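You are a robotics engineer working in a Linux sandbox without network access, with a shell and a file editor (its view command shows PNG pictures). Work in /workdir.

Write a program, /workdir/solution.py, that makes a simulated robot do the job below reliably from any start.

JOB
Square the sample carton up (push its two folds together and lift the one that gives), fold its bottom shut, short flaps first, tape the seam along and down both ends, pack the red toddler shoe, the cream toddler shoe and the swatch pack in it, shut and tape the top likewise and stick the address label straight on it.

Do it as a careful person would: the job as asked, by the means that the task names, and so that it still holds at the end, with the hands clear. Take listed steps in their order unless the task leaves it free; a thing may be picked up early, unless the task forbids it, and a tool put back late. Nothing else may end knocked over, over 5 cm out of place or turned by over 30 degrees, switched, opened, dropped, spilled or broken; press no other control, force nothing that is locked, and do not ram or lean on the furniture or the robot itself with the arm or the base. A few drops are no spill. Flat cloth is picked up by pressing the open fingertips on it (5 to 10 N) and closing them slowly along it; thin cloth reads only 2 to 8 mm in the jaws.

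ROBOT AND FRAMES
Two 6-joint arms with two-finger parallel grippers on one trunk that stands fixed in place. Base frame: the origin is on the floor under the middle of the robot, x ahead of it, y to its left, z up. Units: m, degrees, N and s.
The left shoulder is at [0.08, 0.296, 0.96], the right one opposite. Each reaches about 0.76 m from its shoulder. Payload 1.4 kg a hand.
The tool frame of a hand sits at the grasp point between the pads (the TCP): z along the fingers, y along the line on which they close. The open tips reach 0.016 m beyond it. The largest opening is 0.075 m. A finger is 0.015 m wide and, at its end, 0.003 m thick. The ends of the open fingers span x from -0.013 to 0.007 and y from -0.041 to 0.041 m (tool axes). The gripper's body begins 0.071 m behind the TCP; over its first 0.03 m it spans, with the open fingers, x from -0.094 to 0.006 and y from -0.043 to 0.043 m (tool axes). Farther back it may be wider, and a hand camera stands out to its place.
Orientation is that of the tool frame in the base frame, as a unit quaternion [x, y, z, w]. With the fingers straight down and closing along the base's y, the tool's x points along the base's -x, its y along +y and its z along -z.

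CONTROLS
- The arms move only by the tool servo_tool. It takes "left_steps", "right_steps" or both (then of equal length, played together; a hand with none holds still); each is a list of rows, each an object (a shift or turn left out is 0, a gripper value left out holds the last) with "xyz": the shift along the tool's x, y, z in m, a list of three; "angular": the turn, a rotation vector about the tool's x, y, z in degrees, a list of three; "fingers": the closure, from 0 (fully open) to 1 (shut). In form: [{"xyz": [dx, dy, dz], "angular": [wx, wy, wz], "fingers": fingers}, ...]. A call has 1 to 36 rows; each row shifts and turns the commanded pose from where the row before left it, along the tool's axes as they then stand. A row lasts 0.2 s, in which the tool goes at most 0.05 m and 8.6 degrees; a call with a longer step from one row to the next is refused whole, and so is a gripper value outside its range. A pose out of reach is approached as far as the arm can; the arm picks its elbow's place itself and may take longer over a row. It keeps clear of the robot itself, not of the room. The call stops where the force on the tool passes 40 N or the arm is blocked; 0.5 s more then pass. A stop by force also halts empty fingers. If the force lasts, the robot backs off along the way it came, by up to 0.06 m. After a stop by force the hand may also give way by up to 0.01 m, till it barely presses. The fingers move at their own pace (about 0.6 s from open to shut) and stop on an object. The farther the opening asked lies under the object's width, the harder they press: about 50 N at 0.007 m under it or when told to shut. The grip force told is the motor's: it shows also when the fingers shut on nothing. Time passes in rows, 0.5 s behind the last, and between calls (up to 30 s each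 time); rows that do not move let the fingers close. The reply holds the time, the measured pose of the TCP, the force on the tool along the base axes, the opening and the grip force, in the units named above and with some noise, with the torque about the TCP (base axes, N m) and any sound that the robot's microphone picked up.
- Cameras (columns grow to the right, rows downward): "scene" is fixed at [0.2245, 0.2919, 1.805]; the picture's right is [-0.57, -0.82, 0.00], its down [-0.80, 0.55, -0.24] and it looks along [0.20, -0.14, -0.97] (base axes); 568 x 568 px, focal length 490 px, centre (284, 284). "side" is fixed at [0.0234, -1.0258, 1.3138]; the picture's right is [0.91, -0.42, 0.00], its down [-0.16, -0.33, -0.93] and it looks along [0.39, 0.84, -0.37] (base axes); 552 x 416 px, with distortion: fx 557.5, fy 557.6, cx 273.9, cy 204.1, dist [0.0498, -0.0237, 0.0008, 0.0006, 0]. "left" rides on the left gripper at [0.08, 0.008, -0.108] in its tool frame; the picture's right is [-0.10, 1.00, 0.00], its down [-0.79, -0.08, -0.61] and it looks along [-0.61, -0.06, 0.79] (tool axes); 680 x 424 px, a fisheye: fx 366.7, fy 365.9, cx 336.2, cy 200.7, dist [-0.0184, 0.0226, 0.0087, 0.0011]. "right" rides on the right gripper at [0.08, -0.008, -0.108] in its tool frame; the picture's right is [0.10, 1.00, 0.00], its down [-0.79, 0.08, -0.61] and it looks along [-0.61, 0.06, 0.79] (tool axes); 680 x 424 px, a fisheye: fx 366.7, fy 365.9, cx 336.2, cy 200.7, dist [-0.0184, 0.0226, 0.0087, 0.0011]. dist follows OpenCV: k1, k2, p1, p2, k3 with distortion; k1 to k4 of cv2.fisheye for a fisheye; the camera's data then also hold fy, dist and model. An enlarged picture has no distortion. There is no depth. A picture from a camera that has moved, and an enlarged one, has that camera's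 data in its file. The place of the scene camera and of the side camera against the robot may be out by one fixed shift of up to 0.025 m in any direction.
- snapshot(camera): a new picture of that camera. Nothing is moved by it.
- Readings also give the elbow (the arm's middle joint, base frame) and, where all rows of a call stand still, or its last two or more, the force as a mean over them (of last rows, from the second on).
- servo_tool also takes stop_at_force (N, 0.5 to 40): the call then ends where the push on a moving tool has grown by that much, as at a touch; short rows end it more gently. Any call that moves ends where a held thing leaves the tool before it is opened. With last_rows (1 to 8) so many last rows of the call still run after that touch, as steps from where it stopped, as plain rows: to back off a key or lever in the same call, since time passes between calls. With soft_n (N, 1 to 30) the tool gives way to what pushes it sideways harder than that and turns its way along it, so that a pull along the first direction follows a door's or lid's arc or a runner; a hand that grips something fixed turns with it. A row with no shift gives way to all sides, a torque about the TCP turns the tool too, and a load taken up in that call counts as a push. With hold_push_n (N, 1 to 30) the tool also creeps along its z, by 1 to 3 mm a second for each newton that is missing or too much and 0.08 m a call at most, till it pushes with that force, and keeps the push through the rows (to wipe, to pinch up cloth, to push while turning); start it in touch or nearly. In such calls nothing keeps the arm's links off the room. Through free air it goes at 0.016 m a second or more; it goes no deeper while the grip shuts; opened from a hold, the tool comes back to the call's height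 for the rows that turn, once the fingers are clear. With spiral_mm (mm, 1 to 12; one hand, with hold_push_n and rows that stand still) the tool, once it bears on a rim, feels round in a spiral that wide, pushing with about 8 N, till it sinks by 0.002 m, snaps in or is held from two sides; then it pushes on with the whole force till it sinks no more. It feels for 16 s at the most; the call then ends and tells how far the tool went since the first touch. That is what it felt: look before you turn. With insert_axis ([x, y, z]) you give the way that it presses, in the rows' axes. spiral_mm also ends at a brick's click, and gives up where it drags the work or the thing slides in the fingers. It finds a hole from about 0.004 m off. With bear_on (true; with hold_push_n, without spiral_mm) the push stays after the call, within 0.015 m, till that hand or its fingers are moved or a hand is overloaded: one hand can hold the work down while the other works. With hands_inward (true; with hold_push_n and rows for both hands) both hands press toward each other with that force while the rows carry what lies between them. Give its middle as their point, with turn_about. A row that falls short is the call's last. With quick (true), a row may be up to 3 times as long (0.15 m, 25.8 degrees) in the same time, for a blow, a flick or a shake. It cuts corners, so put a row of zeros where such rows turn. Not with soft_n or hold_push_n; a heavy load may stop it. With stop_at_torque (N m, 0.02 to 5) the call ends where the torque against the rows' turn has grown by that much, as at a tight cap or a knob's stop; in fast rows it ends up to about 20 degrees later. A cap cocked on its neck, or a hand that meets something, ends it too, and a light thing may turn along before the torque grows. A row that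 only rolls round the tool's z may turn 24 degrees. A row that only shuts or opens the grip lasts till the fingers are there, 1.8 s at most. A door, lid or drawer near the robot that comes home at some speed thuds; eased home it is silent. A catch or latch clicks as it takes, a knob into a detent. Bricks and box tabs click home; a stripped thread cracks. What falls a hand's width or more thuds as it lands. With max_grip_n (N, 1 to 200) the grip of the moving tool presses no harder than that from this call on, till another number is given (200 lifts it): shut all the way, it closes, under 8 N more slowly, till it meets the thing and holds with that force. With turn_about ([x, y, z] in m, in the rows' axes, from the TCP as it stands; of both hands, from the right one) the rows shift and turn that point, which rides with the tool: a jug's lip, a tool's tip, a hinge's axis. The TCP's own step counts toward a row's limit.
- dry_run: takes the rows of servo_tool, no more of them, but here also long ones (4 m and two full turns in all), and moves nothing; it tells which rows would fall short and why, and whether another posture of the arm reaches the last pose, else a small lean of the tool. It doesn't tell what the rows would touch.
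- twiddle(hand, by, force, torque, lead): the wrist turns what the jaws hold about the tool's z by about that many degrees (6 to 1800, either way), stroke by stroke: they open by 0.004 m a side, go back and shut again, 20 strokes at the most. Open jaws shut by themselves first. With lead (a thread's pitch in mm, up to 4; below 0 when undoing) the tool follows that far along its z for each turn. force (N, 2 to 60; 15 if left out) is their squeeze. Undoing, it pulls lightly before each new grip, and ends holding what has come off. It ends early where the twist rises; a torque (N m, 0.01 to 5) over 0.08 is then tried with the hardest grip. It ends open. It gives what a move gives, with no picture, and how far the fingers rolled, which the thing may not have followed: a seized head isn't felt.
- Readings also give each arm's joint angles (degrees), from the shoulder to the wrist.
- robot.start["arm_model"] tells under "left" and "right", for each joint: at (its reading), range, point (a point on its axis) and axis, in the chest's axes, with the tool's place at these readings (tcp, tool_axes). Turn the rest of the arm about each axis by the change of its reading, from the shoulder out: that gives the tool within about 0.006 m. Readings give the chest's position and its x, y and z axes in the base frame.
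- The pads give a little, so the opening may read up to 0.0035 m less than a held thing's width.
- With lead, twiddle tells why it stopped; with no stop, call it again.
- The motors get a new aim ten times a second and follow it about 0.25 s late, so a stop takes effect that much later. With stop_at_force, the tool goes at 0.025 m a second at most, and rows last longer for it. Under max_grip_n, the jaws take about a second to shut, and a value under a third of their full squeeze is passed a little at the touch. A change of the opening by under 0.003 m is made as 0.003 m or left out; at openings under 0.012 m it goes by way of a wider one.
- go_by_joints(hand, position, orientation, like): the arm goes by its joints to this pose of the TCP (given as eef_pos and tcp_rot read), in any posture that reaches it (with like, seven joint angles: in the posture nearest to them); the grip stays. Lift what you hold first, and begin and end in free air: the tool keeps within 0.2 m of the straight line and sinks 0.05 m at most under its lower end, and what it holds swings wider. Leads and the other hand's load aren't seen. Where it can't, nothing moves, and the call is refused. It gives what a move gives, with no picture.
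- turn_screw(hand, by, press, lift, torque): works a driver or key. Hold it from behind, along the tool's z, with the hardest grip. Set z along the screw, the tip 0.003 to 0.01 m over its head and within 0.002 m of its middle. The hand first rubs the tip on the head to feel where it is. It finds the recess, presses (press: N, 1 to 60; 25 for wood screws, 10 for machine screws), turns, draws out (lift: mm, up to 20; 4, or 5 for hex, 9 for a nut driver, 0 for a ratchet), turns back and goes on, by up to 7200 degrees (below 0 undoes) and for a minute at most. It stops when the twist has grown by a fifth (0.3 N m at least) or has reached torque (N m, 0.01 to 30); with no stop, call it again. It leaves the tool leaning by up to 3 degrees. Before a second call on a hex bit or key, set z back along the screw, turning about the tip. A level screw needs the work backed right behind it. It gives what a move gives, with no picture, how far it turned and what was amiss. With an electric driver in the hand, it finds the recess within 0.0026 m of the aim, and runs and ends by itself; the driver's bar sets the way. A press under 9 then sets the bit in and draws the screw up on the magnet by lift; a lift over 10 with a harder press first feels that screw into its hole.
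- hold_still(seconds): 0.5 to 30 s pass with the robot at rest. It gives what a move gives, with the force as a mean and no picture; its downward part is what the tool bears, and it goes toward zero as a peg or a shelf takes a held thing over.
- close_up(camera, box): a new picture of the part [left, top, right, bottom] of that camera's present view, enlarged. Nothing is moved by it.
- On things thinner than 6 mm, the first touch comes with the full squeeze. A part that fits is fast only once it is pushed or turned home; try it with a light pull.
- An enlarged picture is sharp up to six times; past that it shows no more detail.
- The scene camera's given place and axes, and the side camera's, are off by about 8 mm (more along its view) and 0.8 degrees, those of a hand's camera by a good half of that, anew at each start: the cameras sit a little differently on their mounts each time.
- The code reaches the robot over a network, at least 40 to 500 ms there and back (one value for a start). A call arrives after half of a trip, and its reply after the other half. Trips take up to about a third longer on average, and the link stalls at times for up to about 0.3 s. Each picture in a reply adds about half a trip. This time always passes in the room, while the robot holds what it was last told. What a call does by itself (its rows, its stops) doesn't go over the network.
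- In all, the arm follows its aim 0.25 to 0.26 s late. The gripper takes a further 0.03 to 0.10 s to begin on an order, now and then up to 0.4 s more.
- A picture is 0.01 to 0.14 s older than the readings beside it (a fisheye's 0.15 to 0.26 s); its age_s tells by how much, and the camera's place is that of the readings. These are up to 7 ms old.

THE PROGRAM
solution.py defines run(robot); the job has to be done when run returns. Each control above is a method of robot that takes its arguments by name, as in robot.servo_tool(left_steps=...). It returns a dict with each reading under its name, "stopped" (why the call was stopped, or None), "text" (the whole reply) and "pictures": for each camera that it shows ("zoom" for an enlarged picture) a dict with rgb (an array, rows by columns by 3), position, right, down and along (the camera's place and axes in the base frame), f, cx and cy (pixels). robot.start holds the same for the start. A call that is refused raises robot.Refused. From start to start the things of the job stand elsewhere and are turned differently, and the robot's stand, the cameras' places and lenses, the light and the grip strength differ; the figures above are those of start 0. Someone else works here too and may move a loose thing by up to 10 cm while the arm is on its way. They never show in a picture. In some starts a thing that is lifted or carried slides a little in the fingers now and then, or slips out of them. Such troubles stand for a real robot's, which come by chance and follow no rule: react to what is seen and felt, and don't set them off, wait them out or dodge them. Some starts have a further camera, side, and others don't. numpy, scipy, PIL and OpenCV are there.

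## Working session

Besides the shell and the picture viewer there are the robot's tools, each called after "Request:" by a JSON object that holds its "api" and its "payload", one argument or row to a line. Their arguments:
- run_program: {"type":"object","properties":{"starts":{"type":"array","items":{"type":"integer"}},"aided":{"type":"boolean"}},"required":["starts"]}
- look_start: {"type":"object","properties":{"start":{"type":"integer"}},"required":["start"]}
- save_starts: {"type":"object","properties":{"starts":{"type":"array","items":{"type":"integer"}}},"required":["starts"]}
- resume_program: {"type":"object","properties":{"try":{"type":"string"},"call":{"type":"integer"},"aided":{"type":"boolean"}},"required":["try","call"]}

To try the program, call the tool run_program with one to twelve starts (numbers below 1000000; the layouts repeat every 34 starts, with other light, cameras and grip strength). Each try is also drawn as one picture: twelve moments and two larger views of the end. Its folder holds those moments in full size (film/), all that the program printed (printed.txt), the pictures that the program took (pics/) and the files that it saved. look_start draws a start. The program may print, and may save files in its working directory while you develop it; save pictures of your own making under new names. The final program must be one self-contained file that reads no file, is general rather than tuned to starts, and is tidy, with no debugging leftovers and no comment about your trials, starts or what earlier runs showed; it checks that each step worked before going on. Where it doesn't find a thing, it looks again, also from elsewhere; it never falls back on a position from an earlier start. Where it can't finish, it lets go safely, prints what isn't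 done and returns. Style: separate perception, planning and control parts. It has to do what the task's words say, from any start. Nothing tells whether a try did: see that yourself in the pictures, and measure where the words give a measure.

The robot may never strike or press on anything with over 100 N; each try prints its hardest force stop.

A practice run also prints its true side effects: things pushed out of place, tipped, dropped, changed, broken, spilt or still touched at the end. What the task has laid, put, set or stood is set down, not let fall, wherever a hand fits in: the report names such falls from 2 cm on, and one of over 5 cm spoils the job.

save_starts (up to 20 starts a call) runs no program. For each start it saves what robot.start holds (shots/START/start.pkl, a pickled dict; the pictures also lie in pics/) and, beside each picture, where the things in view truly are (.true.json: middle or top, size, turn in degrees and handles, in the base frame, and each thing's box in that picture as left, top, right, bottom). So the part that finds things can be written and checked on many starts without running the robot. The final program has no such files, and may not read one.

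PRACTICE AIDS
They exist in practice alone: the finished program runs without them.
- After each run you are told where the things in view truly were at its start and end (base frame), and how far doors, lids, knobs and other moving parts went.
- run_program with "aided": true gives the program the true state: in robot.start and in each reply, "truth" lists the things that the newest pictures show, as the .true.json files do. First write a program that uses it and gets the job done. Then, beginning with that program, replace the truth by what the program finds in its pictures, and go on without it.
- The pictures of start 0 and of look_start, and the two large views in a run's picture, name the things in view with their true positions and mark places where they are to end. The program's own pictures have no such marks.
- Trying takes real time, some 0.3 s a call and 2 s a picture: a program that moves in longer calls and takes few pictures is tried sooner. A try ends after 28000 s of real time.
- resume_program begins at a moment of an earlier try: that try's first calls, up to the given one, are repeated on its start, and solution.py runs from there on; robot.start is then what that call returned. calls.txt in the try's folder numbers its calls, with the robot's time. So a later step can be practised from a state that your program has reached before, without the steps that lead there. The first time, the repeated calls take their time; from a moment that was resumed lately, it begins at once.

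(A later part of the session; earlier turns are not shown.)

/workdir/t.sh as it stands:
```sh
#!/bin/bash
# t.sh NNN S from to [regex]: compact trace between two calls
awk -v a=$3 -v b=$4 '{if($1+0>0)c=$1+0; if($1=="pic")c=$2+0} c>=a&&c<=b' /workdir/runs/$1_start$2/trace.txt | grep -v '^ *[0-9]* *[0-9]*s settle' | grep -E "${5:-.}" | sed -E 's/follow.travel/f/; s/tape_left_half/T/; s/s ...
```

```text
truly, at the start (base frame, m): toddler shoe middle [0.651, 0.368, 0.762], turned 7.0 degrees; sample carton inside top [0.323, -0.037, 0.828], turned -79.0 degrees; toddler shoe middle [0.297, 0.407, 0.763], turned 74.0 degrees; swatch pack middle [0.397, 0.338, 0.752], turned 37.0 degrees; address label middle [0.434, -0.396, 0.815], turned -118.0 degrees; sample carton left bottom flap middle [0.272, -0.011, 0.749], turned to 0.0 degrees (shut 90.0, open 0.0); sample carton front bottom flap middle [0.275, -0.046, 0.742], turned to 0.0 degrees (shut 90.0, open 0.0); red tape gun middle [0.445, 0.153, 0.769], turned 7.0 degrees; sample carton left wall middle [0.36, 0.005, 0.749], turned to 2.0 degrees (shut 90.0, open 0.0); sample carton back bottom flap middle [0.306, -0.213, 0.752], turned to 0.0 degrees (shut 90.0, open 0.0); sample carton left top flap middle [0.449, 0.022, 0.749], turned to 0.0 degrees (shut 90.0, open 0.0); sample carton back wall middle [0.399, -0.196, 0.752], turned to 178.0 degrees (shut 90.0, open 0.0); sample carton front top flap middle [0.459, -0.012, 0.742], turned to 0.0 degrees (shut 90.0, open 0.0); sample carton right bottom flap middle [0.317, -0.247, 0.745], turned to -0.0 degrees (shut 90.0, open 0.0); sample carton right wall middle [0.405, -0.231, 0.745], turned to 2.0 degrees (shut 90.0, open 0.0); sample carton back top flap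 middle [0.491, -0.179, 0.752], turned to 0.0 degrees (shut 90.0, open 0.0)
truly, at the end (base frame, m): sample carton middle [0.372, -0.202, 0.835], turned 60.0 degrees; toddler shoe middle [0.651, 0.368, 0.762], turned 7.0 degrees; sample carton inside top [0.439, -0.261, 0.796], turned 60.0 degrees; toddler shoe middle [0.297, 0.407, 0.763], turned 74.0 degrees; swatch pack middle [0.397, 0.338, 0.752], turned 37.0 degrees; address label middle [0.434, -0.396, 0.815], turned -118.0 degrees; sample carton left wall middle [0.392, -0.342, 0.886], turned to 90.4 degrees (shut 90.0, open 0.0); sample carton left top flap middle [0.408, -0.31, 0.968], turned to 0.3 degrees (shut 90.0, open 0.0); sample carton left bottom flap middle [0.404, -0.323, 0.83], turned to 95.9 degrees (shut 90.0, open 0.0); label feeder middle [0.457, -0.408, 0.777], turned -118.0 degrees; cream jar middle [0.241, -0.803, 0.763], turned -93.0 degrees; sample carton front top flap middle [0.39, -0.169, 0.921], turned to 1.0 degrees (shut 90.0, open 0.0); sample carton front bottom flap middle [0.4, -0.241, 0.79], turned to 90.6 degrees (shut 90.0, open 0.0); sample carton back bottom flap middle [0.476, -0.285, 0.792], turned to 90.6 degrees (shut 90.0, open 0.0); buffing brush middle [0.316, -0.842, 0.761], turned -89.0 degrees
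truly, parts that move: sample carton left bottom flap turns from 90 (shut) to 0 (open) degrees: 0 at the start, 0 to 156.9 on the way, 95.9 at the end; sample carton front bottom flap turns from 90 (shut) to 0 (open) degrees: 0 at the start, 0 to 90.8 on the way, 90.6 at the end; sample carton left wall turns from 90 (shut) to 0 (open) degrees: 2 at the start, 2 to 135 on the way, 90.4 at the end; sample carton back bottom flap turns from 90 (shut) to 0 (open) degrees: 0 at the start, -11.2 to 90.7 on the way, 90.6 at the end; sample carton left top flap turns from 90 (shut) to 0 (open) degrees: 0 at the start, 0 to 0.3 on the way, 0.3 at the end; sample carton back wall turns from 90 (shut) to 0 (open) degrees: 178 at the start, 45 to 178 on the way, 89.6 at the end; sample carton front top flap turns from 90 (shut) to 0 (open) degrees: 0 at the start, -4.6 to 1.8 on the way, 1 at the end; sample carton right bottom flap turns from 90 (shut) to 0 (open) degrees: -0 at the start, -0 to 161.4 on the way, 97.1 at the end
Trying again: a long flap stands up again.
Trying again: the carton is not as it should be.
Stopped: the carton is not as it should be. Not done: stand it on its bottom, pack the swatch pack, turn the free end to the right, pack the red shoe, pack the cream shoe, fold the short top flaps, fold the long top flaps, tape the top, stick the label on, press the label down.

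start 152: the program ran to its end; ended at 1571 s after 556 calls; force stops 0; side effects: none; picture: runs/078_start152/film.png
truly, at the start (base frame, m): sample carton middle [0.426, -0.048, 0.742], turned -88.0 degrees; toddler shoe middle [0.346, 0.286, 0.762], turned 3.0 degrees; sample carton inside top [0.381, -0.049, 0.828], turned -88.0 degrees; toddler shoe middle [0.28, 0.42, 0.763], turned 75.0 degrees; swatch pack middle [0.546, 0.348, 0.752], turned -28.0 degrees; address label middle [0.436, -0.432, 0.815], turned -95.0 degrees; red tape gun middle [0.432, 0.157, 0.769], turned 11.0 degrees; label feeder middle [0.462, -0.435, 0.777], turned -95.0 degrees; sample carton right bottom flap middle [0.342, -0.255, 0.745], turned to -0.0 degrees (shut 90.0, open 0.0); sample carton left bottom flap middle [0.335, -0.015, 0.749], turned to 0.0 degrees (shut 90.0, open 0.0); sample carton left wall middle [0.425, -0.012, 0.749], turned to 2.0 degrees (shut 90.0, open 0.0); sample carton back bottom flap middle [0.337, -0.22, 0.752], turned to 0.0 degrees (shut 90.0, open 0.0); sample carton front bottom flap middle [0.332, -0.05, 0.742], turned to 0.0 degrees (shut 90.0, open 0.0); sample carton right wall middle [0.431, -0.253, 0.745], turned to 2.0 degrees (shut 90.0, open 0.0); sample carton left top flap middle [0.515, -0.01, 0.749], turned to 0.0 degrees (shut 90.0, open 0.0); sample carton back wall middle [0.43, -0.217, 0.752], turned to 178.0 degrees (shut 90.0, open 0.0)
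truly, at the end (base frame, m): sample carton middle [0.292, -0.172, 0.792], turned 60.0 degrees; toddler shoe middle [0.352, -0.166, 0.768], turned 57.0 degrees; sample carton inside top [0.367, -0.215, 0.748], turned 60.0 degrees; toddler shoe middle [0.414, -0.188, 0.769], turned 61.0 degrees; swatch pack middle [0.332, -0.276, 0.76], turned -118.0 degrees; address label middle [0.338, -0.189, 0.845], turned -29.0 degrees; sample carton left wall middle [0.309, -0.318, 0.792], turned to 87.7 degrees (shut 90.0, open 0.0); sample carton left top flap middle [0.329, -0.28, 0.839], turned to 89.9 degrees (shut 90.0, open 0.0); label feeder middle [0.462, -0.434, 0.777], turned -95.0 degrees; sample carton left bottom flap middle [0.329, -0.28, 0.745], turned to 89.7 degrees (shut 90.0, open 0.0); cream jar middle [0.304, -0.805, 0.763], turned -89.0 degrees; sample carton front top flap middle [0.329, -0.193, 0.843], turned to 89.9 degrees (shut 90.0, open 0.0); sample carton back top flap middle [0.408, -0.231, 0.843], turned to 90.2 degrees (shut 90.0, open 0.0)
truly, parts that move: sample carton right bottom flap turns from 90 (shut) to 0 (open) degrees: -0 at the start, -0 to 163.9 on the way, 89.7 at the end; sample carton left bottom flap turns from 90 (shut) to 0 (open) degrees: 0 at the start, 0 to 150.1 on the way, 89.7 at the end; sample carton left wall turns from 90 (shut) to 0 (open) degrees: 2 at the start, 2 to 135 on the way, 87.7 at the end; sample carton back bottom flap turns from 90 (shut) to 0 (open) degrees: 0 at the start, -4.4 to 90.5 on the way, 90 at the end; sample carton front bottom flap turns from 90 (shut) to 0 (open) degrees: 0 at the start, 0 to 90.5 on the way, 90 at the end; sample carton right wall turns from 90 (shut) to 0 (open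) degrees: 2 at the start, 2 to 135 on the way, 87.7 at the end; sample carton left top flap turns from 90 (shut) to 0 (open) degrees: 0 at the start, -3 to 115.8 on the way, 89.9 at the end; sample carton back wall turns from 90 (shut) to 0 (open) degrees: 178 at the start, 45 to 178 on the way, 92.3 at the end
The carton is packed, taped and labelled.

start 153: the program ran to its end; ended at 1568 s after 584 calls; force stops 0; side effects: none; picture: runs/078_start153/film.png
truly, at the start (base frame, m): sample carton middle [0.408, -0.026, 0.742], turned -86.0 degrees; toddler shoe middle [0.495, 0.313, 0.762], turned -1.0 degrees; sample carton inside top [0.363, -0.029, 0.828], turned -86.0 degrees; toddler shoe middle [0.446, 0.435, 0.763], turned 82.0 degrees; swatch pack middle [0.62, 0.401, 0.752], turned 119.0 degrees; address label middle [0.393, -0.402, 0.815], turned -88.0 degrees; label feeder middle [0.419, -0.401, 0.777], turned -88.0 degrees; sample carton right bottom flap middle [0.334, -0.237, 0.745], turned to -0.0 degrees (shut 90.0, open 0.0); sample carton back bottom flap middle [0.327, -0.203, 0.752], turned to 0.0 degrees (shut 90.0, open 0.0); sample carton back wall middle [0.421, -0.195, 0.752], turned to 178.0 degrees (shut 90.0, open 0.0); sample carton right top flap middle [0.513, -0.224, 0.745], turned to -0.0 degrees (shut 90.0, open 0.0); sample carton back top flap middle [0.514, -0.188, 0.752], turned to 0.0 degrees (shut 90.0, open 0.0); cream jar middle [0.338, -0.776, 0.763], turned -92.0 degrees
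truly, at the end (base frame, m): sample carton middle [0.384, -0.051, 0.792], turned 65.0 degrees; toddler shoe middle [0.45, -0.033, 0.768], turned 63.0 degrees; sample carton inside top [0.463, -0.087, 0.748], turned 65.0 degrees; toddler shoe middle [0.509, -0.064, 0.768], turned -117.0 degrees; swatch pack middle [0.437, -0.151, 0.76], turned 66.0 degrees; address label middle [0.431, -0.071, 0.845], turned -26.0 degrees; label feeder middle [0.419, -0.401, 0.777], turned -88.0 degrees; cream jar middle [0.338, -0.776, 0.763], turned -92.0 degrees
truly, parts that move: sample carton right bottom flap turns from 90 (shut) to 0 (open) degrees: -0 at the start, -0 to 158.5 on the way, 89.7 at the end; sample carton back bottom flap turns from 90 (shut) to 0 (open) degrees: 0 at the start, -6 to 90.5 on the way, 90 at the end; sample carton back wall turns from 90 (shut) to 0 (open) degrees: 178 at the start, 45 to 178 on the way, 91.9 at the end; sample carton right top flap turns from 90 (shut) to 0 (open) degrees: -0 at the start, -2.9 to 114.4 on the way, 89.9 at the end; sample carton back top flap turns from 90 (shut) to 0 (open) degrees: 0 at the start, -1.5 to 90.3 on the way, 90.2 at the end; sample carton left bottom flap turns from 90 (shut) to 0 (open) degrees: 0 at the start, 0 to 158.6 on the way, 89.7 at the end; sample carton front bottom flap turns from 90 (shut) to 0 (open) degrees: 0 at the start, 0 to 90.5 on the way, 90 at the end; sample carton left wall turns from 90 (shut) to 0 (open) degrees: 2 at the start, 2 to 135 on the way, 88.1 at the end
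Trying again: a long flap stands up again.
The carton is packed, taped and labelled.

start 154: the program ran to its end; ended at 1653 s after 610 calls; force stops 0; side effects: none; picture: runs/078_start154/film.png
truly, at the start (base frame, m): toddler shoe middle [0.422, 0.257, 0.762], turned -2.0 degrees; sample carton inside top [0.428, -0.049, 0.828], turned -94.0 degrees; toddler shoe middle [0.508, 0.386, 0.763], turned 136.0 degrees; swatch pack middle [0.637, 0.3, 0.752], turned -94.0 degrees; address label middle [0.413, -0.439, 0.815], turned -94.0 degrees; sample carton back bottom flap middle [0.368, -0.216, 0.752], turned to 0.0 degrees (shut 90.0, open 0.0); sample carton front bottom flap middle [0.379, -0.046, 0.742], turned to 0.0 degrees (shut 90.0, open 0.0); sample carton left bottom flap middle [0.385, -0.011, 0.749], turned to 0.0 degrees (shut 90.0, open 0.0); sample carton right bottom flap middle [0.37, -0.251, 0.745], turned to -0.0 degrees (shut 90.0, open 0.0); sample carton back wall middle [0.462, -0.222, 0.752], turned to 178.0 degrees (shut 90.0, open 0.0); sample carton left wall middle [0.475, -0.017, 0.749], turned to 2.0 degrees (shut 90.0, open 0.0); sample carton back top flap middle [0.555, -0.228, 0.752], turned to 0.0 degrees (shut 90.0, open 0.0); sample carton front top flap middle [0.566, -0.058, 0.742], turned to 0.0 degrees (shut 90.0, open 0.0); sample carton left top flap middle [0.564, -0.023, 0.749], turned to 0.0 degrees (shut 90.0, open 0.0); red tape gun middle [0.498, 0.135, 0.769], turned 6.0 degrees; label feeder middle [0.439, -0.441, 0.777], turned -94.0 degrees
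truly, at the end (base frame, m): sample carton middle [0.365, -0.089, 0.792], turned 63.0 degrees; toddler shoe middle [0.432, -0.073, 0.768], turned 60.0 degrees; sample carton inside top [0.442, -0.128, 0.748], turned 63.0 degrees; toddler shoe middle [0.487, -0.111, 0.768], turned -117.0 degrees; swatch pack middle [0.413, -0.188, 0.76], turned -115.0 degrees; address label middle [0.404, -0.108, 0.845], turned -29.0 degrees; label feeder middle [0.439, -0.441, 0.777], turned -94.0 degrees; cream jar middle [0.291, -0.827, 0.763], turned -94.0 degrees; sample carton left wall middle [0.387, -0.234, 0.792], turned to 88.2 degrees (shut 90.0, open 0.0); sample carton left top flap middle [0.406, -0.195, 0.839], turned to 89.9 degrees (shut 90.0, open 0.0)
truly, parts that move: sample carton back bottom flap turns from 90 (shut) to 0 (open) degrees: 0 at the start, -5.3 to 90.6 on the way, 90 at the end; sample carton front bottom flap turns from 90 (shut) to 0 (open) degrees: 0 at the start, 0 to 90.7 on the way, 90 at the end; sample carton left bottom flap turns from 90 (shut) to 0 (open) degrees: 0 at the start, 0 to 153.2 on the way, 89.7 at the end; sample carton right bottom flap turns from 90 (shut) to 0 (open) degrees: -0 at the start, -0 to 162.5 on the way, 89.7 at the end; sample carton back wall turns from 90 (shut) to 0 (open) degrees: 178 at the start, 45 to 178 on the way, 91.8 at the end; sample carton left wall turns from 90 (shut) to 0 (open) degrees: 2 at the start, 2 to 135 on the way, 88.2 at the end; sample carton back top flap turns from 90 (shut) to 0 (open) degrees: 0 at the start, -0.5 to 90.3 on the way, 90.2 at the end; sample carton front top flap turns from 90 (shut) to 0 (open) degrees: 0 at the start, 0 to 90.3 on the way, 90 at the end
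Trying again: the fingers do not get round the swatch pack.
Trying again: the fingers do not get round the swatch pack.
Trying again: the fingers do not get round the swatch pack.
Trying again: the fingers do not get round the swatch pack.
Trying again: what the fingers held has left them.
Trying again: what the fingers held has left them.
The carton is packed, taped and labelled.

start 155: the program ran to its end; ended at 1898 s after 695 calls; force stops 0; side effects: none; picture: runs/078_start155/film.png
truly, at the start (base frame, m): toddler shoe middle [0.409, 0.349, 0.762], turned 2.0 degrees; sample carton inside top [0.442, 0.053, 0.828], turned -116.0 degrees; toddler shoe middle [0.435, 0.478, 0.763], turned -149.0 degrees; swatch pack middle [0.58, 0.446, 0.752], turned 51.0 degrees; address label middle [0.394, -0.405, 0.815], turned -66.0 degrees; label feeder middle [0.418, -0.394, 0.777], turned -66.0 degrees; red tape gun middle [0.474, 0.221, 0.769], turned 6.0 degrees; sample carton left bottom flap middle [0.416, 0.104, 0.749], turned to 0.0 degrees (shut 90.0, open 0.0); sample carton front bottom flap middle [0.397, 0.074, 0.742], turned to 0.0 degrees (shut 90.0, open 0.0); sample carton right wall middle [0.393, -0.152, 0.745], turned to 2.0 degrees (shut 90.0, open 0.0); sample carton left wall middle [0.497, 0.065, 0.749], turned to 2.0 degrees (shut 90.0, open 0.0); sample carton right bottom flap middle [0.312, -0.112, 0.745], turned to -0.0 degrees (shut 90.0, open 0.0); sample carton back wall middle [0.408, -0.12, 0.752], turned to 178.0 degrees (shut 90.0, open 0.0); sample carton back top flap middle [0.493, -0.16, 0.752], turned to 0.0 degrees (shut 90.0, open 0.0); sample carton back bottom flap middle [0.324, -0.079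, 0.752], turned to 0.0 degrees (shut 90.0, open 0.0); cream jar middle [0.3, -0.753, 0.763], turned -91.0 degrees
truly, at the end (base frame, m): sample carton middle [0.353, -0.07, 0.792], turned 57.0 degrees; toddler shoe middle [0.414, -0.067, 0.768], turned 54.0 degrees; sample carton inside top [0.426, -0.117, 0.748], turned 57.0 degrees; toddler shoe middle [0.472, -0.101, 0.768], turned -127.0 degrees; swatch pack middle [0.383, -0.184, 0.76], turned -124.0 degrees; address label middle [0.396, -0.096, 0.845], turned -37.0 degrees; label feeder middle [0.418, -0.394, 0.777], turned -66.0 degrees; cream jar middle [0.3, -0.753, 0.763], turned -91.0 degrees; sample carton left wall middle [0.361, -0.218, 0.792], turned to 88.8 degrees (shut 90.0, open 0.0); buffing brush middle [0.376, -0.79, 0.761], turned -87.0 degrees; cream jar middle [0.298, -0.833, 0.763], turned -91.0 degrees; sample carton left top flap middle [0.383, -0.181, 0.839], turned to 89.9 degrees (shut 90.0, open 0.0)
truly, parts that move: sample carton left bottom flap turns from 90 (shut) to 0 (open) degrees: 0 at the start, 0 to 165.6 on the way, 89.7 at the end; sample carton front bottom flap turns from 90 (shut) to 0 (open) degrees: 0 at the start, 0 to 90.7 on the way, 90 at the end; sample carton right wall turns from 90 (shut) to 0 (open) degrees: 2 at the start, 2 to 135 on the way, 88.8 at the end; sample carton left wall turns from 90 (shut) to 0 (open) degrees: 2 at the start, 2 to 135 on the way, 88.8 at the end; sample carton right bottom flap turns from 90 (shut) to 0 (open) degrees: -0 at the start, -0 to 156.1 on the way, 89.7 at the end; sample carton back wall turns from 90 (shut) to 0 (open) degrees: 178 at the start, 45 to 178 on the way, 91.2 at the end; sample carton back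 top flap turns from 90 (shut) to 0 (open) degrees: 0 at the start, -3.3 to 90.3 on the way, 90.2 at the end; sample carton back bottom flap turns from 90 (shut) to 0 (open) degrees: 0 at the start, -3.5 to 90.7 on the way, 90 at the end
Trying again: stopped in row 7 (right hand): the arm was blocked; the commanded pose is now the measured one.
Trying again: the roller has left the carton.
Trying again: the fingers do not get round the swatch pack.
Trying again: the fingers do not get round the swatch pack.
Trying again: the fingers do not get round the swatch pack.
Trying again: the fingers do not get round the swatch pack.
Trying again: the fingers missed the cream shoe.
Trying again: what the fingers held has left them.
The carton is packed, taped and labelled.

start 156: the program ran to its end; ended at 1477 s after 536 calls; force stops 0; side effects: none; picture: runs/078_start156/film.png
truly, at the start (base frame, m): toddler shoe middle [0.519, 0.392, 0.762], turned 8.0 degrees; sample carton inside top [0.47, -0.065, 0.828], turned -85.0 degrees; toddler shoe middle [0.484, 0.291, 0.763], turned -10.0 degrees; swatch pack middle [0.629, 0.284, 0.752], turned -14.0 degrees; address label middle [0.343, -0.423, 0.815], turned -115.0 degrees; sample carton left bottom flap middle [0.422, -0.035, 0.749], turned to 0.0 degrees (shut 90.0, open 0.0); sample carton front bottom flap middle [0.421, -0.07, 0.742], turned to 0.0 degrees (shut 90.0, open 0.0); sample carton back bottom flap middle [0.437, -0.239, 0.752], turned to 0.0 degrees (shut 90.0, open 0.0); sample carton left wall middle [0.511, -0.026, 0.749], turned to 2.0 degrees (shut 90.0, open 0.0); sample carton right bottom flap middle [0.444, -0.274, 0.745], turned to -0.0 degrees (shut 90.0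, open 0.0); sample carton back wall middle [0.53, -0.231, 0.752], turned to 178.0 degrees (shut 90.0, open 0.0); sample carton right wall middle [0.533, -0.266, 0.745], turned to 2.0 degrees (shut 90.0, open 0.0); sample carton left top flap middle [0.601, -0.018, 0.749], turned to 0.0 degrees (shut 90.0, open 0.0); sample carton front top flap middle [0.608, -0.053, 0.742], turned to 0.0 degrees (shut 90.0, open 0.0); red tape gun middle [0.534, 0.13, 0.769], turned 10.0 degrees; sample carton back top flap middle [0.624, -0.222, 0.752], turned to -0.0 degrees (shut 90.0, open 0.0)
truly, at the end (base frame, m): sample carton middle [0.408, -0.17, 0.792], turned 104.0 degrees; toddler shoe middle [0.454, -0.119, 0.768], turned 100.0 degrees; sample carton inside top [0.493, -0.149, 0.748], turned 104.0 degrees; toddler shoe middle [0.515, -0.098, 0.769], turned 103.0 degrees; swatch pack middle [0.516, -0.222, 0.76], turned -77.0 degrees; address label middle [0.45, -0.156, 0.845], turned 10.0 degrees; label feeder middle [0.366, -0.434, 0.777], turned -115.0 degrees; cream jar middle [0.282, -0.847, 0.763], turned -96.0 degrees
truly, parts that move: sample carton left bottom flap turns from 90 (shut) to 0 (open) degrees: 0 at the start, 0 to 150.2 on the way, 89.7 at the end; sample carton front bottom flap turns from 90 (shut) to 0 (open) degrees: 0 at the start, 0 to 90.7 on the way, 90 at the end; sample carton back bottom flap turns from 90 (shut) to 0 (open) degrees: 0 at the start, -10.4 to 90.6 on the way, 90 at the end; sample carton left wall turns from 90 (shut) to 0 (open) degrees: 2 at the start, 2 to 135 on the way, 90.6 at the end; sample carton right bottom flap turns from 90 (shut) to 0 (open) degrees: -0 at the start, -0 to 164.2 on the way, 89.7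 at the end; sample carton back wall turns from 90 (shut) to 0 (open) degrees: 178 at the start, 45 to 178 on the way, 89.4 at the end; sample carton right wall turns from 90 (shut) to 0 (open) degrees: 2 at the start, 2 to 135 on the way, 90.6 at the end; sample carton left top flap turns from 90 (shut) to 0 (open) degrees: 0 at the start, -1.2 to 113.6 on the way, 89.8 at the end
The carton is packed, taped and labelled.

start 157: the program ran to its end; ended at 1809 s after 627 calls; force stops 0; side effects: none; picture: runs/078_start157/film.png
truly, at the start (base frame, m): sample carton middle [0.44, 0.048, 0.742], turned -103.0 degrees; toddler shoe middle [0.367, 0.402, 0.762], turned 19.0 degrees; sample carton inside top [0.397, 0.058, 0.828], turned -103.0 degrees; toddler shoe middle [0.38, 0.571, 0.763], turned -112.0 degrees; swatch pack middle [0.517, 0.483, 0.752], turned 26.0 degrees; address label middle [0.536, -0.287, 0.815], turned -110.0 degrees; sample carton front bottom flap middle [0.349, 0.068, 0.742], turned to 0.0 degrees (shut 90.0, open 0.0); sample carton back bottom flap middle [0.311, -0.097, 0.752], turned to 0.0 degrees (shut 90.0, open 0.0); sample carton left bottom flap middle [0.36, 0.102, 0.749], turned to 0.0 degrees (shut 90.0, open 0.0); sample carton right bottom flap middle [0.307, -0.132, 0.745], turned to -0.0 degrees (shut 90.0, open 0.0); sample carton back wall middle [0.403, -0.118, 0.752], turned to 178.0 degrees (shut 90.0, open 0.0); sample carton left wall middle [0.448, 0.082, 0.749], turned to 2.0 degrees (shut 90.0, open 0.0); red tape gun middle [0.44, 0.264, 0.769], turned 19.0 degrees; sample carton front top flap middle [0.532, 0.027, 0.742], turned to 0.0 degrees (shut 90.0, open 0.0);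 sample carton back top flap middle [0.494, -0.139, 0.752], turned to 0.0 degrees (shut 90.0, open 0.0); sample carton left top flap middle [0.536, 0.062, 0.749], turned to 0.0 degrees (shut 90.0, open 0.0)
truly, at the end (base frame, m): sample carton middle [0.331, -0.076, 0.792], turned 70.0 degrees; toddler shoe middle [0.377, -0.059, 0.769], turned 67.0 degrees; sample carton inside top [0.412, -0.105, 0.748], turned 70.0 degrees; toddler shoe middle [0.448, -0.071, 0.768], turned -108.0 degrees; swatch pack middle [0.382, -0.18, 0.76], turned -107.0 degrees; address label middle [0.374, -0.092, 0.846], turned -23.0 degrees; cream jar middle [0.381, -0.709, 0.763], turned -85.0 degrees; sample carton left wall middle [0.37, -0.221, 0.792], turned to 91.0 degrees (shut 90.0, open 0.0); cream jar middle [0.388, -0.788, 0.763], turned -85.0 degrees; sample carton left top flap middle [0.386, -0.181, 0.839], turned to 89.9 degrees (shut 90.0, open 0.0); buffing brush middle [0.461, -0.737, 0.761], turned -81.0 degrees; red tape gun middle [0.44, 0.26, 0.769], turned 19.0 degrees
truly, parts that move: sample carton front bottom flap turns from 90 (shut) to 0 (open) degrees: 0 at the start, 0 to 90.6 on the way, 90 at the end; sample carton back bottom flap turns from 90 (shut) to 0 (open) degrees: 0 at the start, -4.6 to 90.7 on the way, 90 at the end; sample carton left bottom flap turns from 90 (shut) to 0 (open) degrees: 0 at the start, 0 to 166.9 on the way, 89.7 at the end; sample carton right bottom flap turns from 90 (shut) to 0 (open) degrees: -0 at the start, -0 to 158.6 on the way, 89.7 at the end; sample carton back wall turns from 90 (shut) to 0 (open) degrees: 178 at the start, 45 to 178 on the way, 89 at the end; sample carton left wall turns from 90 (shut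) to 0 (open) degrees: 2 at the start, 2 to 135 on the way, 91 at the end; sample carton front top flap turns from 90 (shut) to 0 (open) degrees: 0 at the start, -9.1 to 90.3 on the way, 90.1 at the end; sample carton back top flap turns from 90 (shut) to 0 (open) degrees: 0 at the start, -1.7 to 90.3 on the way, 90.1 at the end
Trying again: a long flap stands up again.
Trying again: what the fingers held has left them.
Trying again: a flap does not go down.
The carton is packed, taped and labelled.

start 158: the program ran to its end; ended at 1429 s after 532 calls; force stops 0; side effects: none; picture: runs/078_start158/film.png
truly, at the start (base frame, m): sample carton middle [0.378, -0.087, 0.742], turned -97.0 degrees; toddler shoe middle [0.331, 0.417, 0.762], turned -54.0 degrees; sample carton inside top [0.334, -0.082, 0.828], turned -97.0 degrees; toddler shoe middle [0.516, 0.446, 0.763], turned 161.0 degrees; swatch pack middle [0.542, 0.315, 0.752], turned -171.0 degrees; address label middle [0.417, -0.453, 0.815], turned -122.0 degrees; sample carton left bottom flap middle [0.293, -0.042, 0.749], turned to 0.0 degrees (shut 90.0, open 0.0); sample carton front bottom flap middle [0.285, -0.076, 0.742], turned to 0.0 degrees (shut 90.0, open 0.0); sample carton left wall middle [0.382, -0.052, 0.749], turned to 2.0 degrees (shut 90.0, open 0.0); sample carton back bottom flap middle [0.265, -0.245, 0.752], turned to 0.0 degrees (shut 90.0, open 0.0); sample carton left top flap middle [0.472, -0.063, 0.749], turned to 0.0 degrees (shut 90.0, open 0.0); sample carton back wall middle [0.358, -0.256, 0.752], turned to 178.0 degrees (shut 90.0, open 0.0); sample carton front top flap middle [0.471, -0.099, 0.742], turned to 0.0 degrees (shut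 90.0, open 0.0); sample carton back top flap middle [0.451, -0.267, 0.752], turned to 0.0 degrees (shut 90.0, open 0.0); red tape gun middle [0.466, 0.155, 0.769], turned -3.0 degrees
truly, at the end (base frame, m): sample carton middle [0.344, -0.121, 0.792], turned 57.0 degrees; toddler shoe middle [0.414, -0.114, 0.768], turned -119.0 degrees; sample carton inside top [0.417, -0.168, 0.748], turned 57.0 degrees; toddler shoe middle [0.468, -0.147, 0.768], turned -124.0 degrees; swatch pack middle [0.375, -0.238, 0.76], turned 57.0 degrees; address label middle [0.392, -0.139, 0.845], turned -32.0 degrees; label feeder middle [0.439, -0.467, 0.777], turned -122.0 degrees; sample carton left wall middle [0.35, -0.27, 0.792], turned to 90.1 degrees (shut 90.0, open 0.0); sample carton left top flap middle [0.374, -0.234, 0.839], turned to 89.9 degrees (shut 90.0, open 0.0); cream jar middle [0.194, -0.813, 0.763], turned -95.0 degrees; buffing brush middle [0.268, -0.854, 0.761], turned -91.0 degrees; sample carton left bottom flap middle [0.374, -0.234, 0.745], turned to 89.7 degrees (shut 90.0, open 0.0)
truly, parts that move: sample carton left bottom flap turns from 90 (shut) to 0 (open) degrees: 0 at the start, 0 to 150.8 on the way, 89.7 at the end; sample carton front bottom flap turns from 90 (shut) to 0 (open) degrees: 0 at the start, 0 to 90.7 on the way, 90 at the end; sample carton left wall turns from 90 (shut) to 0 (open) degrees: 2 at the start, 2 to 135 on the way, 90.1 at the end; sample carton back bottom flap turns from 90 (shut) to 0 (open) degrees: 0 at the start, -3.9 to 90.6 on the way, 90 at the end; sample carton left top flap turns from 90 (shut) to 0 (open) degrees: 0 at the start, -1.1 to 114.4 on the way, 89.9 at the end; sample carton back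 wall turns from 90 (shut) to 0 (open) degrees: 178 at the start, 45 to 178 on the way, 89.9 at the end; sample carton front top flap turns from 90 (shut) to 0 (open) degrees: 0 at the start, 0 to 90.3 on the way, 90.1 at the end; sample carton back top flap turns from 90 (shut) to 0 (open) degrees: 0 at the start, -2.3 to 90.3 on the way, 90.2 at the end
The carton is packed, taped and labelled.

start 159: the program ran to its end; ended at 1531 s after 602 calls; force stops 0; side effects: none; picture: runs/078_start159/film.png
truly, at the start (base frame, m): sample carton middle [0.458, -0.035, 0.742], turned -90.0 degrees; toddler shoe middle [0.386, 0.269, 0.762], turned 2.0 degrees; sample carton inside top [0.414, -0.035, 0.828], turned -90.0 degrees; toddler shoe middle [0.358, 0.425, 0.763], turned -87.0 degrees; swatch pack middle [0.521, 0.392, 0.752], turned -117.0 degrees; address label middle [0.426, -0.425, 0.815], turned -90.0 degrees; sample carton back bottom flap middle [0.365, -0.206, 0.752], turned to 0.0 degrees (shut 90.0, open 0.0); sample carton front bottom flap middle [0.364, -0.036, 0.742], turned to 0.0 degrees (shut 90.0, open 0.0); red tape gun middle [0.471, 0.154, 0.769], turned 10.0 degrees; sample carton left bottom flap middle [0.368, -0.001, 0.749], turned to 0.0 degrees (shut 90.0, open 0.0); sample carton right bottom flap middle [0.37, -0.241, 0.745], turned to -0.0 degrees (shut 90.0, open 0.0); sample carton back wall middle [0.459, -0.205, 0.752], turned to 178.0 degrees (shut 90.0, open 0.0); sample carton left wall middle [0.458, 0.0, 0.749], turned to 2.0 degrees (shut 90.0, open 0.0); sample carton right wall middle [0.459, -0.24, 0.745], turned to 2.0 degrees (shut 90.0, open 0.0); sample carton back top flap middle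 [0.553, -0.204, 0.752], turned to 0.0 degrees (shut 90.0, open 0.0); sample carton front top flap middle [0.552, -0.035, 0.742], turned to 0.0 degrees (shut 90.0, open 0.0)
truly, at the end (base frame, m): sample carton middle [0.346, -0.074, 0.792], turned 55.0 degrees; toddler shoe middle [0.413, -0.065, 0.768], turned 57.0 degrees; sample carton inside top [0.417, -0.123, 0.748], turned 55.0 degrees; toddler shoe middle [0.47, -0.109, 0.768], turned -123.0 degrees; swatch pack middle [0.368, -0.188, 0.76], turned 56.0 degrees; address label middle [0.374, -0.111, 0.845], turned -33.0 degrees; label feeder middle [0.452, -0.425, 0.777], turned -90.0 degrees; sample carton left wall middle [0.348, -0.223, 0.792], turned to 89.8 degrees (shut 90.0, open 0.0); sample carton left top flap middle [0.372, -0.188, 0.839], turned to 89.9 degrees (shut 90.0, open 0.0); cream jar middle [0.331, -0.821, 0.763], turned -90.0 degrees
truly, parts that move: sample carton back bottom flap turns from 90 (shut) to 0 (open) degrees: 0 at the start, -3.5 to 90.9 on the way, 90 at the end; sample carton front bottom flap turns from 90 (shut) to 0 (open) degrees: 0 at the start, 0 to 90.9 on the way, 90 at the end; sample carton left bottom flap turns from 90 (shut) to 0 (open) degrees: 0 at the start, 0 to 154.9 on the way, 89.7 at the end; sample carton right bottom flap turns from 90 (shut) to 0 (open) degrees: -0 at the start, -0 to 165.3 on the way, 89.7 at the end; sample carton back wall turns from 90 (shut) to 0 (open) degrees: 178 at the start, 45 to 178 on the way, 90.2 at the end; sample carton left wall turns from 90 (shut) to 0 (open) degrees: 2 at the start, 2 to 135 on the way, 89.8 at the end; sample carton right wall turns from 90 (shut) to 0 (open) degrees: 2 at the start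, 2 to 135 on the way, 89.8 at the end; sample carton back top flap turns from 90 (shut) to 0 (open) degrees: 0 at the start, -3.1 to 90.3 on the way, 90.2 at the end
Trying again: the tape does not cover the seam.
The carton is packed, taped and labelled.
```

```bash
cd /workdir; cat u.sh; cat an/pp.py; cat an/up.py; ls runs/078_start147 runs/078_start147/film; ls runs/078_start147/pics | wc -l; head -3 runs/078_start147/calls.txt | cut -c1-250
```

```text
#!/bin/bash
/workdir/t.sh "$@" | sed -E 's/ w(89|9[012])//; s/ t-?(89|90) / /; s/ b:(89|90|-),(89|90|-),(89|90|-),(89|90|-)//; s/\.ROUND\././' | awk '{k=""; if(match($0,/ c\[[^]]*\] h-?[0-9]*/)){k=substr($0,RSTART,RLENGTH); if(k==p) $0=substr($0,1,RSTART-1) substr($0,RSTART+RLENGTH); p=k} if(match($0,/ t:[-0-9,]*/)){k=substr($0,RSTART,RLENGTH); if(k==q) $0=substr($0,1,RSTART-1) substr($0,RSTART+RLENGTH); q=k} print}' | cut -c1-125
"""pp.py cols size RUN_startS:n,n  -> sheet of an unaided run's pictures"""
import sys,glob,cv2,numpy as np
ims=[]; w=int(sys.argv[2]); cols=int(sys.argv[1])
for a in sys.argv[3:]:
    r,ns=a.split(':')
    for n in ns.split(','):
        im=cv2.imread(glob.glob(f'/workdir/runs/{r}/pics/{int(n):03d}_*.png')[0]); im=cv2.resize(im,(w,w),interpolation=cv2.INTER_AREA)
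        cv2.putText(im,r[9:]+':'+n,(4,16),0,.5,(0,255,255),1); ims.append(im)
ims+=[ims[0]*0]*(-len(ims)%cols); cv2.imwrite('/workdir/pics/a.png',np.vstack([np.hstack(ims[i:i+cols]) for i in range(0,len(ims),cols)]))
"""looks from an unaided run's pics"""
from pl import *
import json,glob,cv2
def pic(run,n):
    f=glob.glob(f'/workdir/runs/{run}/pics/{n:03d}_*.png' if isinstance(n,int) else f'/workdir/runs/{run}/pics/{n}.png')[0]
    d=json.load(open(f[:-4]+'.json')); d['rgb']=cv2.imread(f)[...,::-1].copy(); return View(d)
def ulook(run,n): return Look(pic(run,n),table_white(pic(run,'000_scene')))
runs/078_start147:
calls.txt
film
film.png
pics
printed.txt
solution.py

runs/078_start147/film:
00_0s.png
01_52s.png
02_92s.png
03_184s.png
04_323s.png
05_505s.png
06_698s.png
07_982s.png
08_1216s.png
09_1499s.png
10_1752s.png
11_2100s.png
662
1 7.0 s servo_tool
2 7.2 s snapshot
3 14.5 s servo_tool
```

View /workdir/runs/078_start147/film.png

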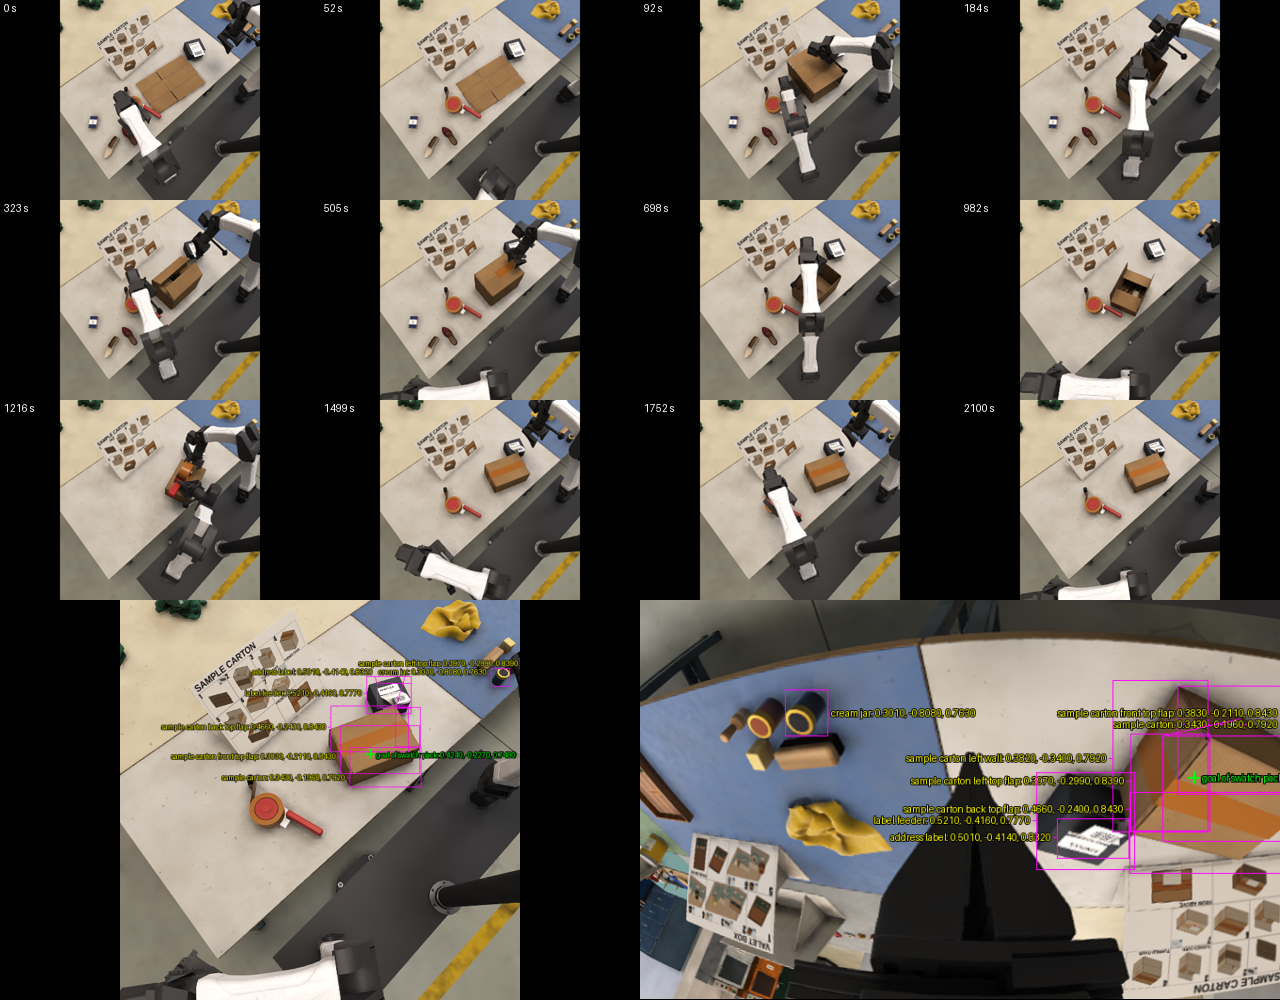

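View /workdir/runs/078_start151/film.png

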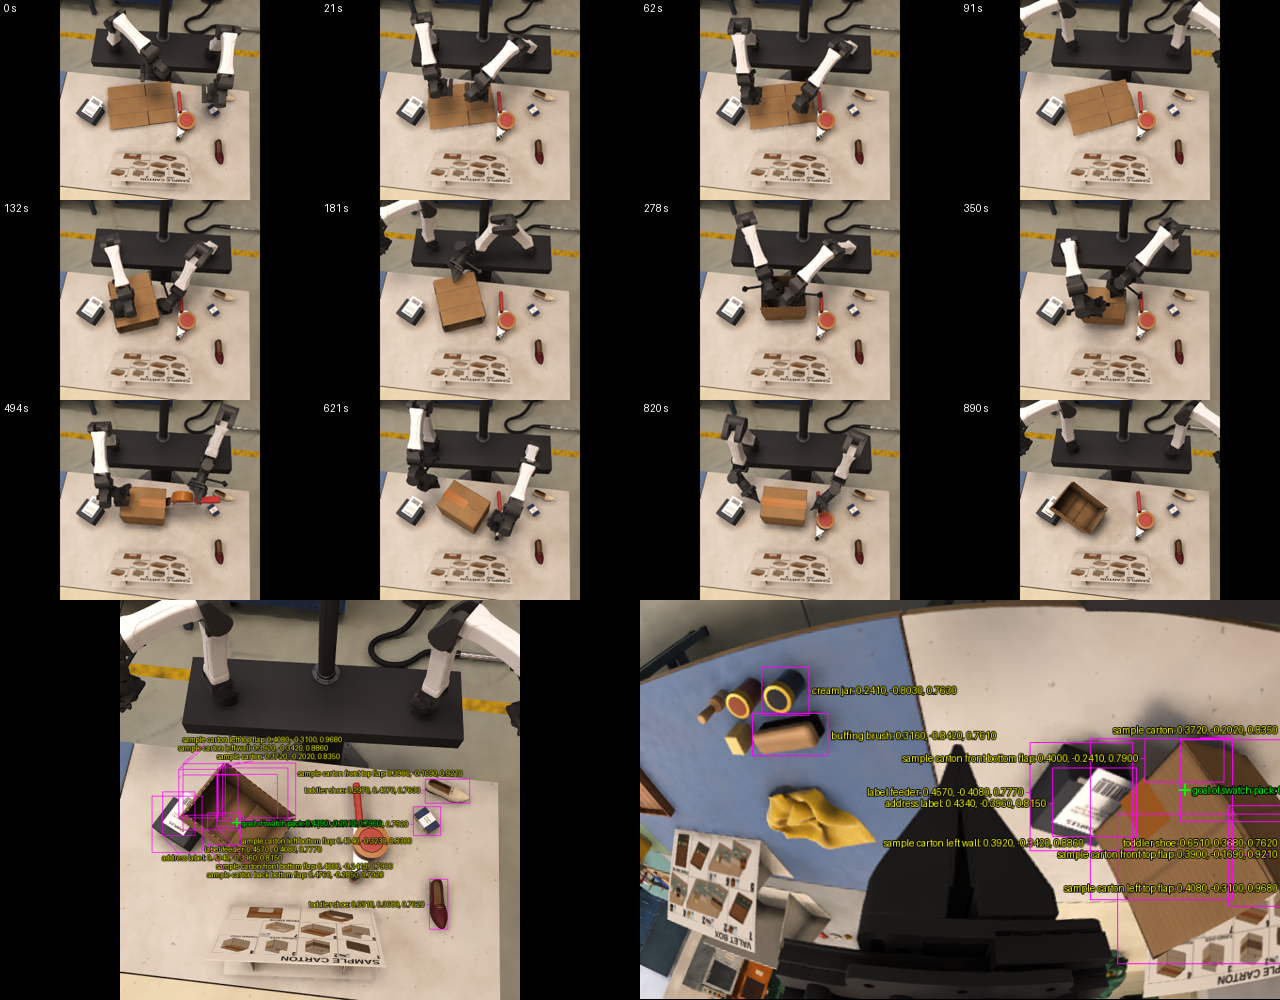

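```bash
cd /workdir; ls runs/078_start151/pics/*.png | tail -14 | xargs -n1 basename | tr '\n' ' '; echo; grep -n "close_up\|snapshot" runs/078_start151/calls.txt | tail -14 | tr '\n' ';'; echo; grep "close_up\|snapshot" runs/078_start147/calls.txt | awk '{print NR":"$1"@"$2}' | sed -n 45,80p | tr '\n' ' '; sed -n '/^def plan_tip/,/^def plan_bend/p' src/c_planning.py; sed -n '/^class Label/,/^class /p' src/a_geometry.py
```

```text
278_zoom.png 280_zoom.png 297_zoom.png 315_zoom.png 333_zoom.png 356_zoom.png 357_zoom.png 367_zoom.png 376_zoom.png 378_zoom.png 381_zoom.png 384_zoom.png 386_zoom.png 388_zoom.png 
236:236 633.8 s close_up;238:238 641.4 s close_up;254:254 683.6 s close_up;271:271 722.5 s close_up;288:288 761.6 s close_up;310:310 814.3 s close_up;311:311 814.8 s close_up;320:320 835.3 s close_up;329:329 856.3 s close_up;331:331 863.1 s close_up;333:333 867.8 s close_up;336:336 874.8 s close_up;338:338 879.6 s close_up;340:340 884.4 s close_up;
45:269@747.4 46:278@773.4 47:287@795.5 48:289@803.1 49:296@823.6 50:305@846.7 51:307@854.0 52:317@871.6 53:319@879.6 54:321@883.1 55:330@904.2 56:332@911.5 57:342@929.8 58:344@937.9 59:352@973.9 60:354@982.0 61:362@1011.9 62:374@1060.0 63:376@1068.0 64:377@1068.4 65:379@1071.8 66:387@1096.4 67:401@1131.4 68:413@1170.7 69:415@1174.2 70:432@1217.7 71:454@1271.4 72:455@1271.9 73:462@1286.2 74:471@1310.9 75:480@1333.8 76:482@1341.5 77:489@1364.1 78:498@1381.1 79:514@1419.3 80:535@1471.2 def plan_tip(carton, bench, goal, movable=False):
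    """Both hands squeeze the end walls and turn the carton's near side up; it comes down close to the goal."""
    def build(carton, first, short, left_lean, right_lean, goal_x, goal_y, goal_turn):
        after = replace(carton.tipped(), centre=goal.centre, heading=goal.heading).moved(goal_x, goal_y, goal_turn)
        start, end = carton.balance_point, after.balance_point
        low, high = start[2] - TABLE, end[2] - TABLE

        def aim(hand, angle, lift, gap, force, ease=0):
            c, s = cos_sin(angle)
            share = min(1, angle / (90 - short))
            frame = Placed(ZERO, carton.heading + (after.heading - carton.heading) * share)
            rest = cos_sin(max(angle, 90 - short))
            pin = start + (end + after.across * (low * rest[1] - high * rest[0] - low) - start) * share
            inward = frame.along * SIDE[hand]
            axes = hand_axes(frame, hand, first - (90 - short) * share + ease, of_hand(hand, left_lean, right_lean))
            return Aim(at_height(pin, TABLE + low * c + high * s + lift) - inward * (LENGTH / 2 + 0.005 + gap), axes, push=inward * force)

        phases = {'come': both(aim, (0, 0.08, 0.045, 0, -15), (0, 0, 0.02, 0)),
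                  'squeeze': both(aim, (0, 0, 0, 0), (0, 0, 0, 11)),
                  'work': both(aim, *[(angle, 0.025, 0, 11) for angle in np.linspace(0, 90 - short, 7)],
                               *[(90 - short * part, -0.004, 0, 11) for part in (1, 0.5, 0)]),
                  'ease': both(aim, (90, 0, 0, 0), (90, 0, 0.025, 0)),
                  'go': both(aim, (90, 0.04, 0.05, 0, 15))}
        return Stroke(phases, gaps=bench.room_for(after), result=after)

    return tune(build, carton, bench, movable, first=(45, 67, 85), short=(0, 2, 22, 1.5), left_lean=(15, 42, 52), right_lean=(15, 42, 52),
                goal_x=(-0.08, 0, 0.08, 2), goal_y=(-0.08, 0, 0.08, 2), goal_turn=(-30, 0, 30, 2))


def plan_shift(carton, bench, goal):
    """Both hands squeeze two opposite walls and take the carton toward the goal, as far round as they can."""
    def build(carton, quarters, most, share, depth, **angles):
        half = (WIDTH if quarters % 2 else LENGTH) / 2 + 0.006
        height = carton.middle[2] if carton.lying else carton.rim - depth
        lift = 0.012 if carton.lower == OPEN else 0.003

        def state(part):
            return carton.moved(*(goal.centre - carton.centre)[:2] * part, most * part * share)

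        def aim(hand, part, up, gap, force):
            frame = Placed(state(part).centre, state(part).heading + 90 * quarters)
            lean = angles[hand + '_lean'] * (1 - part) + angles[hand + '_last_lean'] * part
            return Aim(frame.spot(-SIDE[hand] * (half + gap), 0, height + up), hand_axes(frame, hand, angles[hand + '_pitch'], lean),
                       push=frame.along * SIDE[hand] * force)

        phases = {'come': both(aim, (0, 0.04, 0.035, 0), (0, 0, 0.02, 0)),
                  'squeeze': both(aim, (0, 0, 0, 0), (0, 0, 0, 7)),
                  'work': both(aim, *[(part, lift, 0, 7) for part in np.linspace(0, 1, 9)], (1, -0.002, 0, 7)),
                  'ease': both(aim, (1, 0, 0, 0), (1, 0, 0.02, 0)),
                  'go': both(aim, (1, 0.04, 0.035, 0))}
        return Stroke(phases, result=state(1))

    least = 12 if carton.upper == SHUT else 24
    angles = {f'{hand}_{name}': span for hand in SIDE for name, span in (
        ('pitch', (-35, 10, 55, 0.5)), ('lean', (least, 30, 55, 0.5)), ('last_lean', (least, 30, 55, 0.5)))}
    whole, strokes = goal.heading - carton.heading, []
    for quarters in range(0, 4, 2 if carton.lying else 1):
        line = wrap(carton.heading + 90 * quarters + 75) - 75
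        if abs(line + 75) < (90 if carton.lying else 62):
            most = np.clip(line + whole, min(line, -135), max(line, -20)) - line
            stroke = tune(partial(build, quarters=quarters, most=most), carton, bench,
                          share=(0, 1, 1, 3), depth=(0.014, 0.028, 0.028, 0.7), **angles)
            strokes.append(replace(stroke, cost=stroke.cost + abs(goal.heading - stroke.result.heading) / 15))
    return cheapest(strokes)


def turning_spot(liked, bench):
    """The nearest spot at which the carton can turn without sweeping into anything."""
    boxes, radius = bench.boxes(), math.hypot(LENGTH, WIDTH) / 2 + CLEARANCE

    def lacks(shift):
        spot = at_height(liked[:2] + shift, TABLE + 0.02)
        return [5 * max(radius - box.distance(spot), 0) for box in boxes] + list(shift)

    return liked + (*least_squares(lacks, np.zeros(2), bounds=(-0.05, 0.05), x_scale=0.01).x, 0)


# --- Flaps ---

OUTER_CORNER = np.array([0.005, 0, 0.016])
LONG_FLAP_FORCES = ((0, 0), (3, 3), (8, 5.5), (15, 8), (30, 8.5), (45, 8), (60, 7), (75, 6.5), (90, 7))
LONG_FLAP_POSTURES = {'left_pitch': (10, 30, 40), 'right_pitch': (0, 12, 30), 'left_lean': (30, 42, 50), 'right_lean': (25, 42, 50)}


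def plan_bend(carton, bench):
class Label(Placed):
    """The label; `along` points to the end that stands out of its feeder."""
    HALF, GRIPPED, SQUEEZE = (0.057, 0.038), (-0.001, 0.002), 200
    FEEDER_HEIGHT = 0.075

    def sheet(self):
        return [Box(self.centre, self.axes, (*self.HALF, 0.0002))]

    def boxes(self):
        return self.sheet() + [self.block((-0.086, 0.034), (-0.06, 0.06), 0, self.FEEDER_HEIGHT)]
```

```bash
cd /workdir; ls runs/078_start147/pics/*.png | xargs -n1 basename | sed -n 60,92p | tr '\n' ' '; python3 an/pp.py 4 400 078_start151:356,367,376,378 && echo ok
```

```text
1076_left.png 1080_left.png 1084_right.png 1086_right.png 1090_right.png 114_zoom.png 117_zoom.png 128_zoom.png 130_zoom.png 131_zoom.png 133_zoom.png 141_zoom.png 155_zoom.png 178_zoom.png 179_zoom.png 187_zoom.png 196_zoom.png 206_zoom.png 208_zoom.png 224_zoom.png 246_zoom.png 247_zoom.png 257_zoom.png 267_zoom.png 269_zoom.png 279_zoom.png 302_zoom.png 304_zoom.png 312_zoom.png 321_zoom.png 331_zoom.png 333_zoom.png 340_zoom.png ok
```

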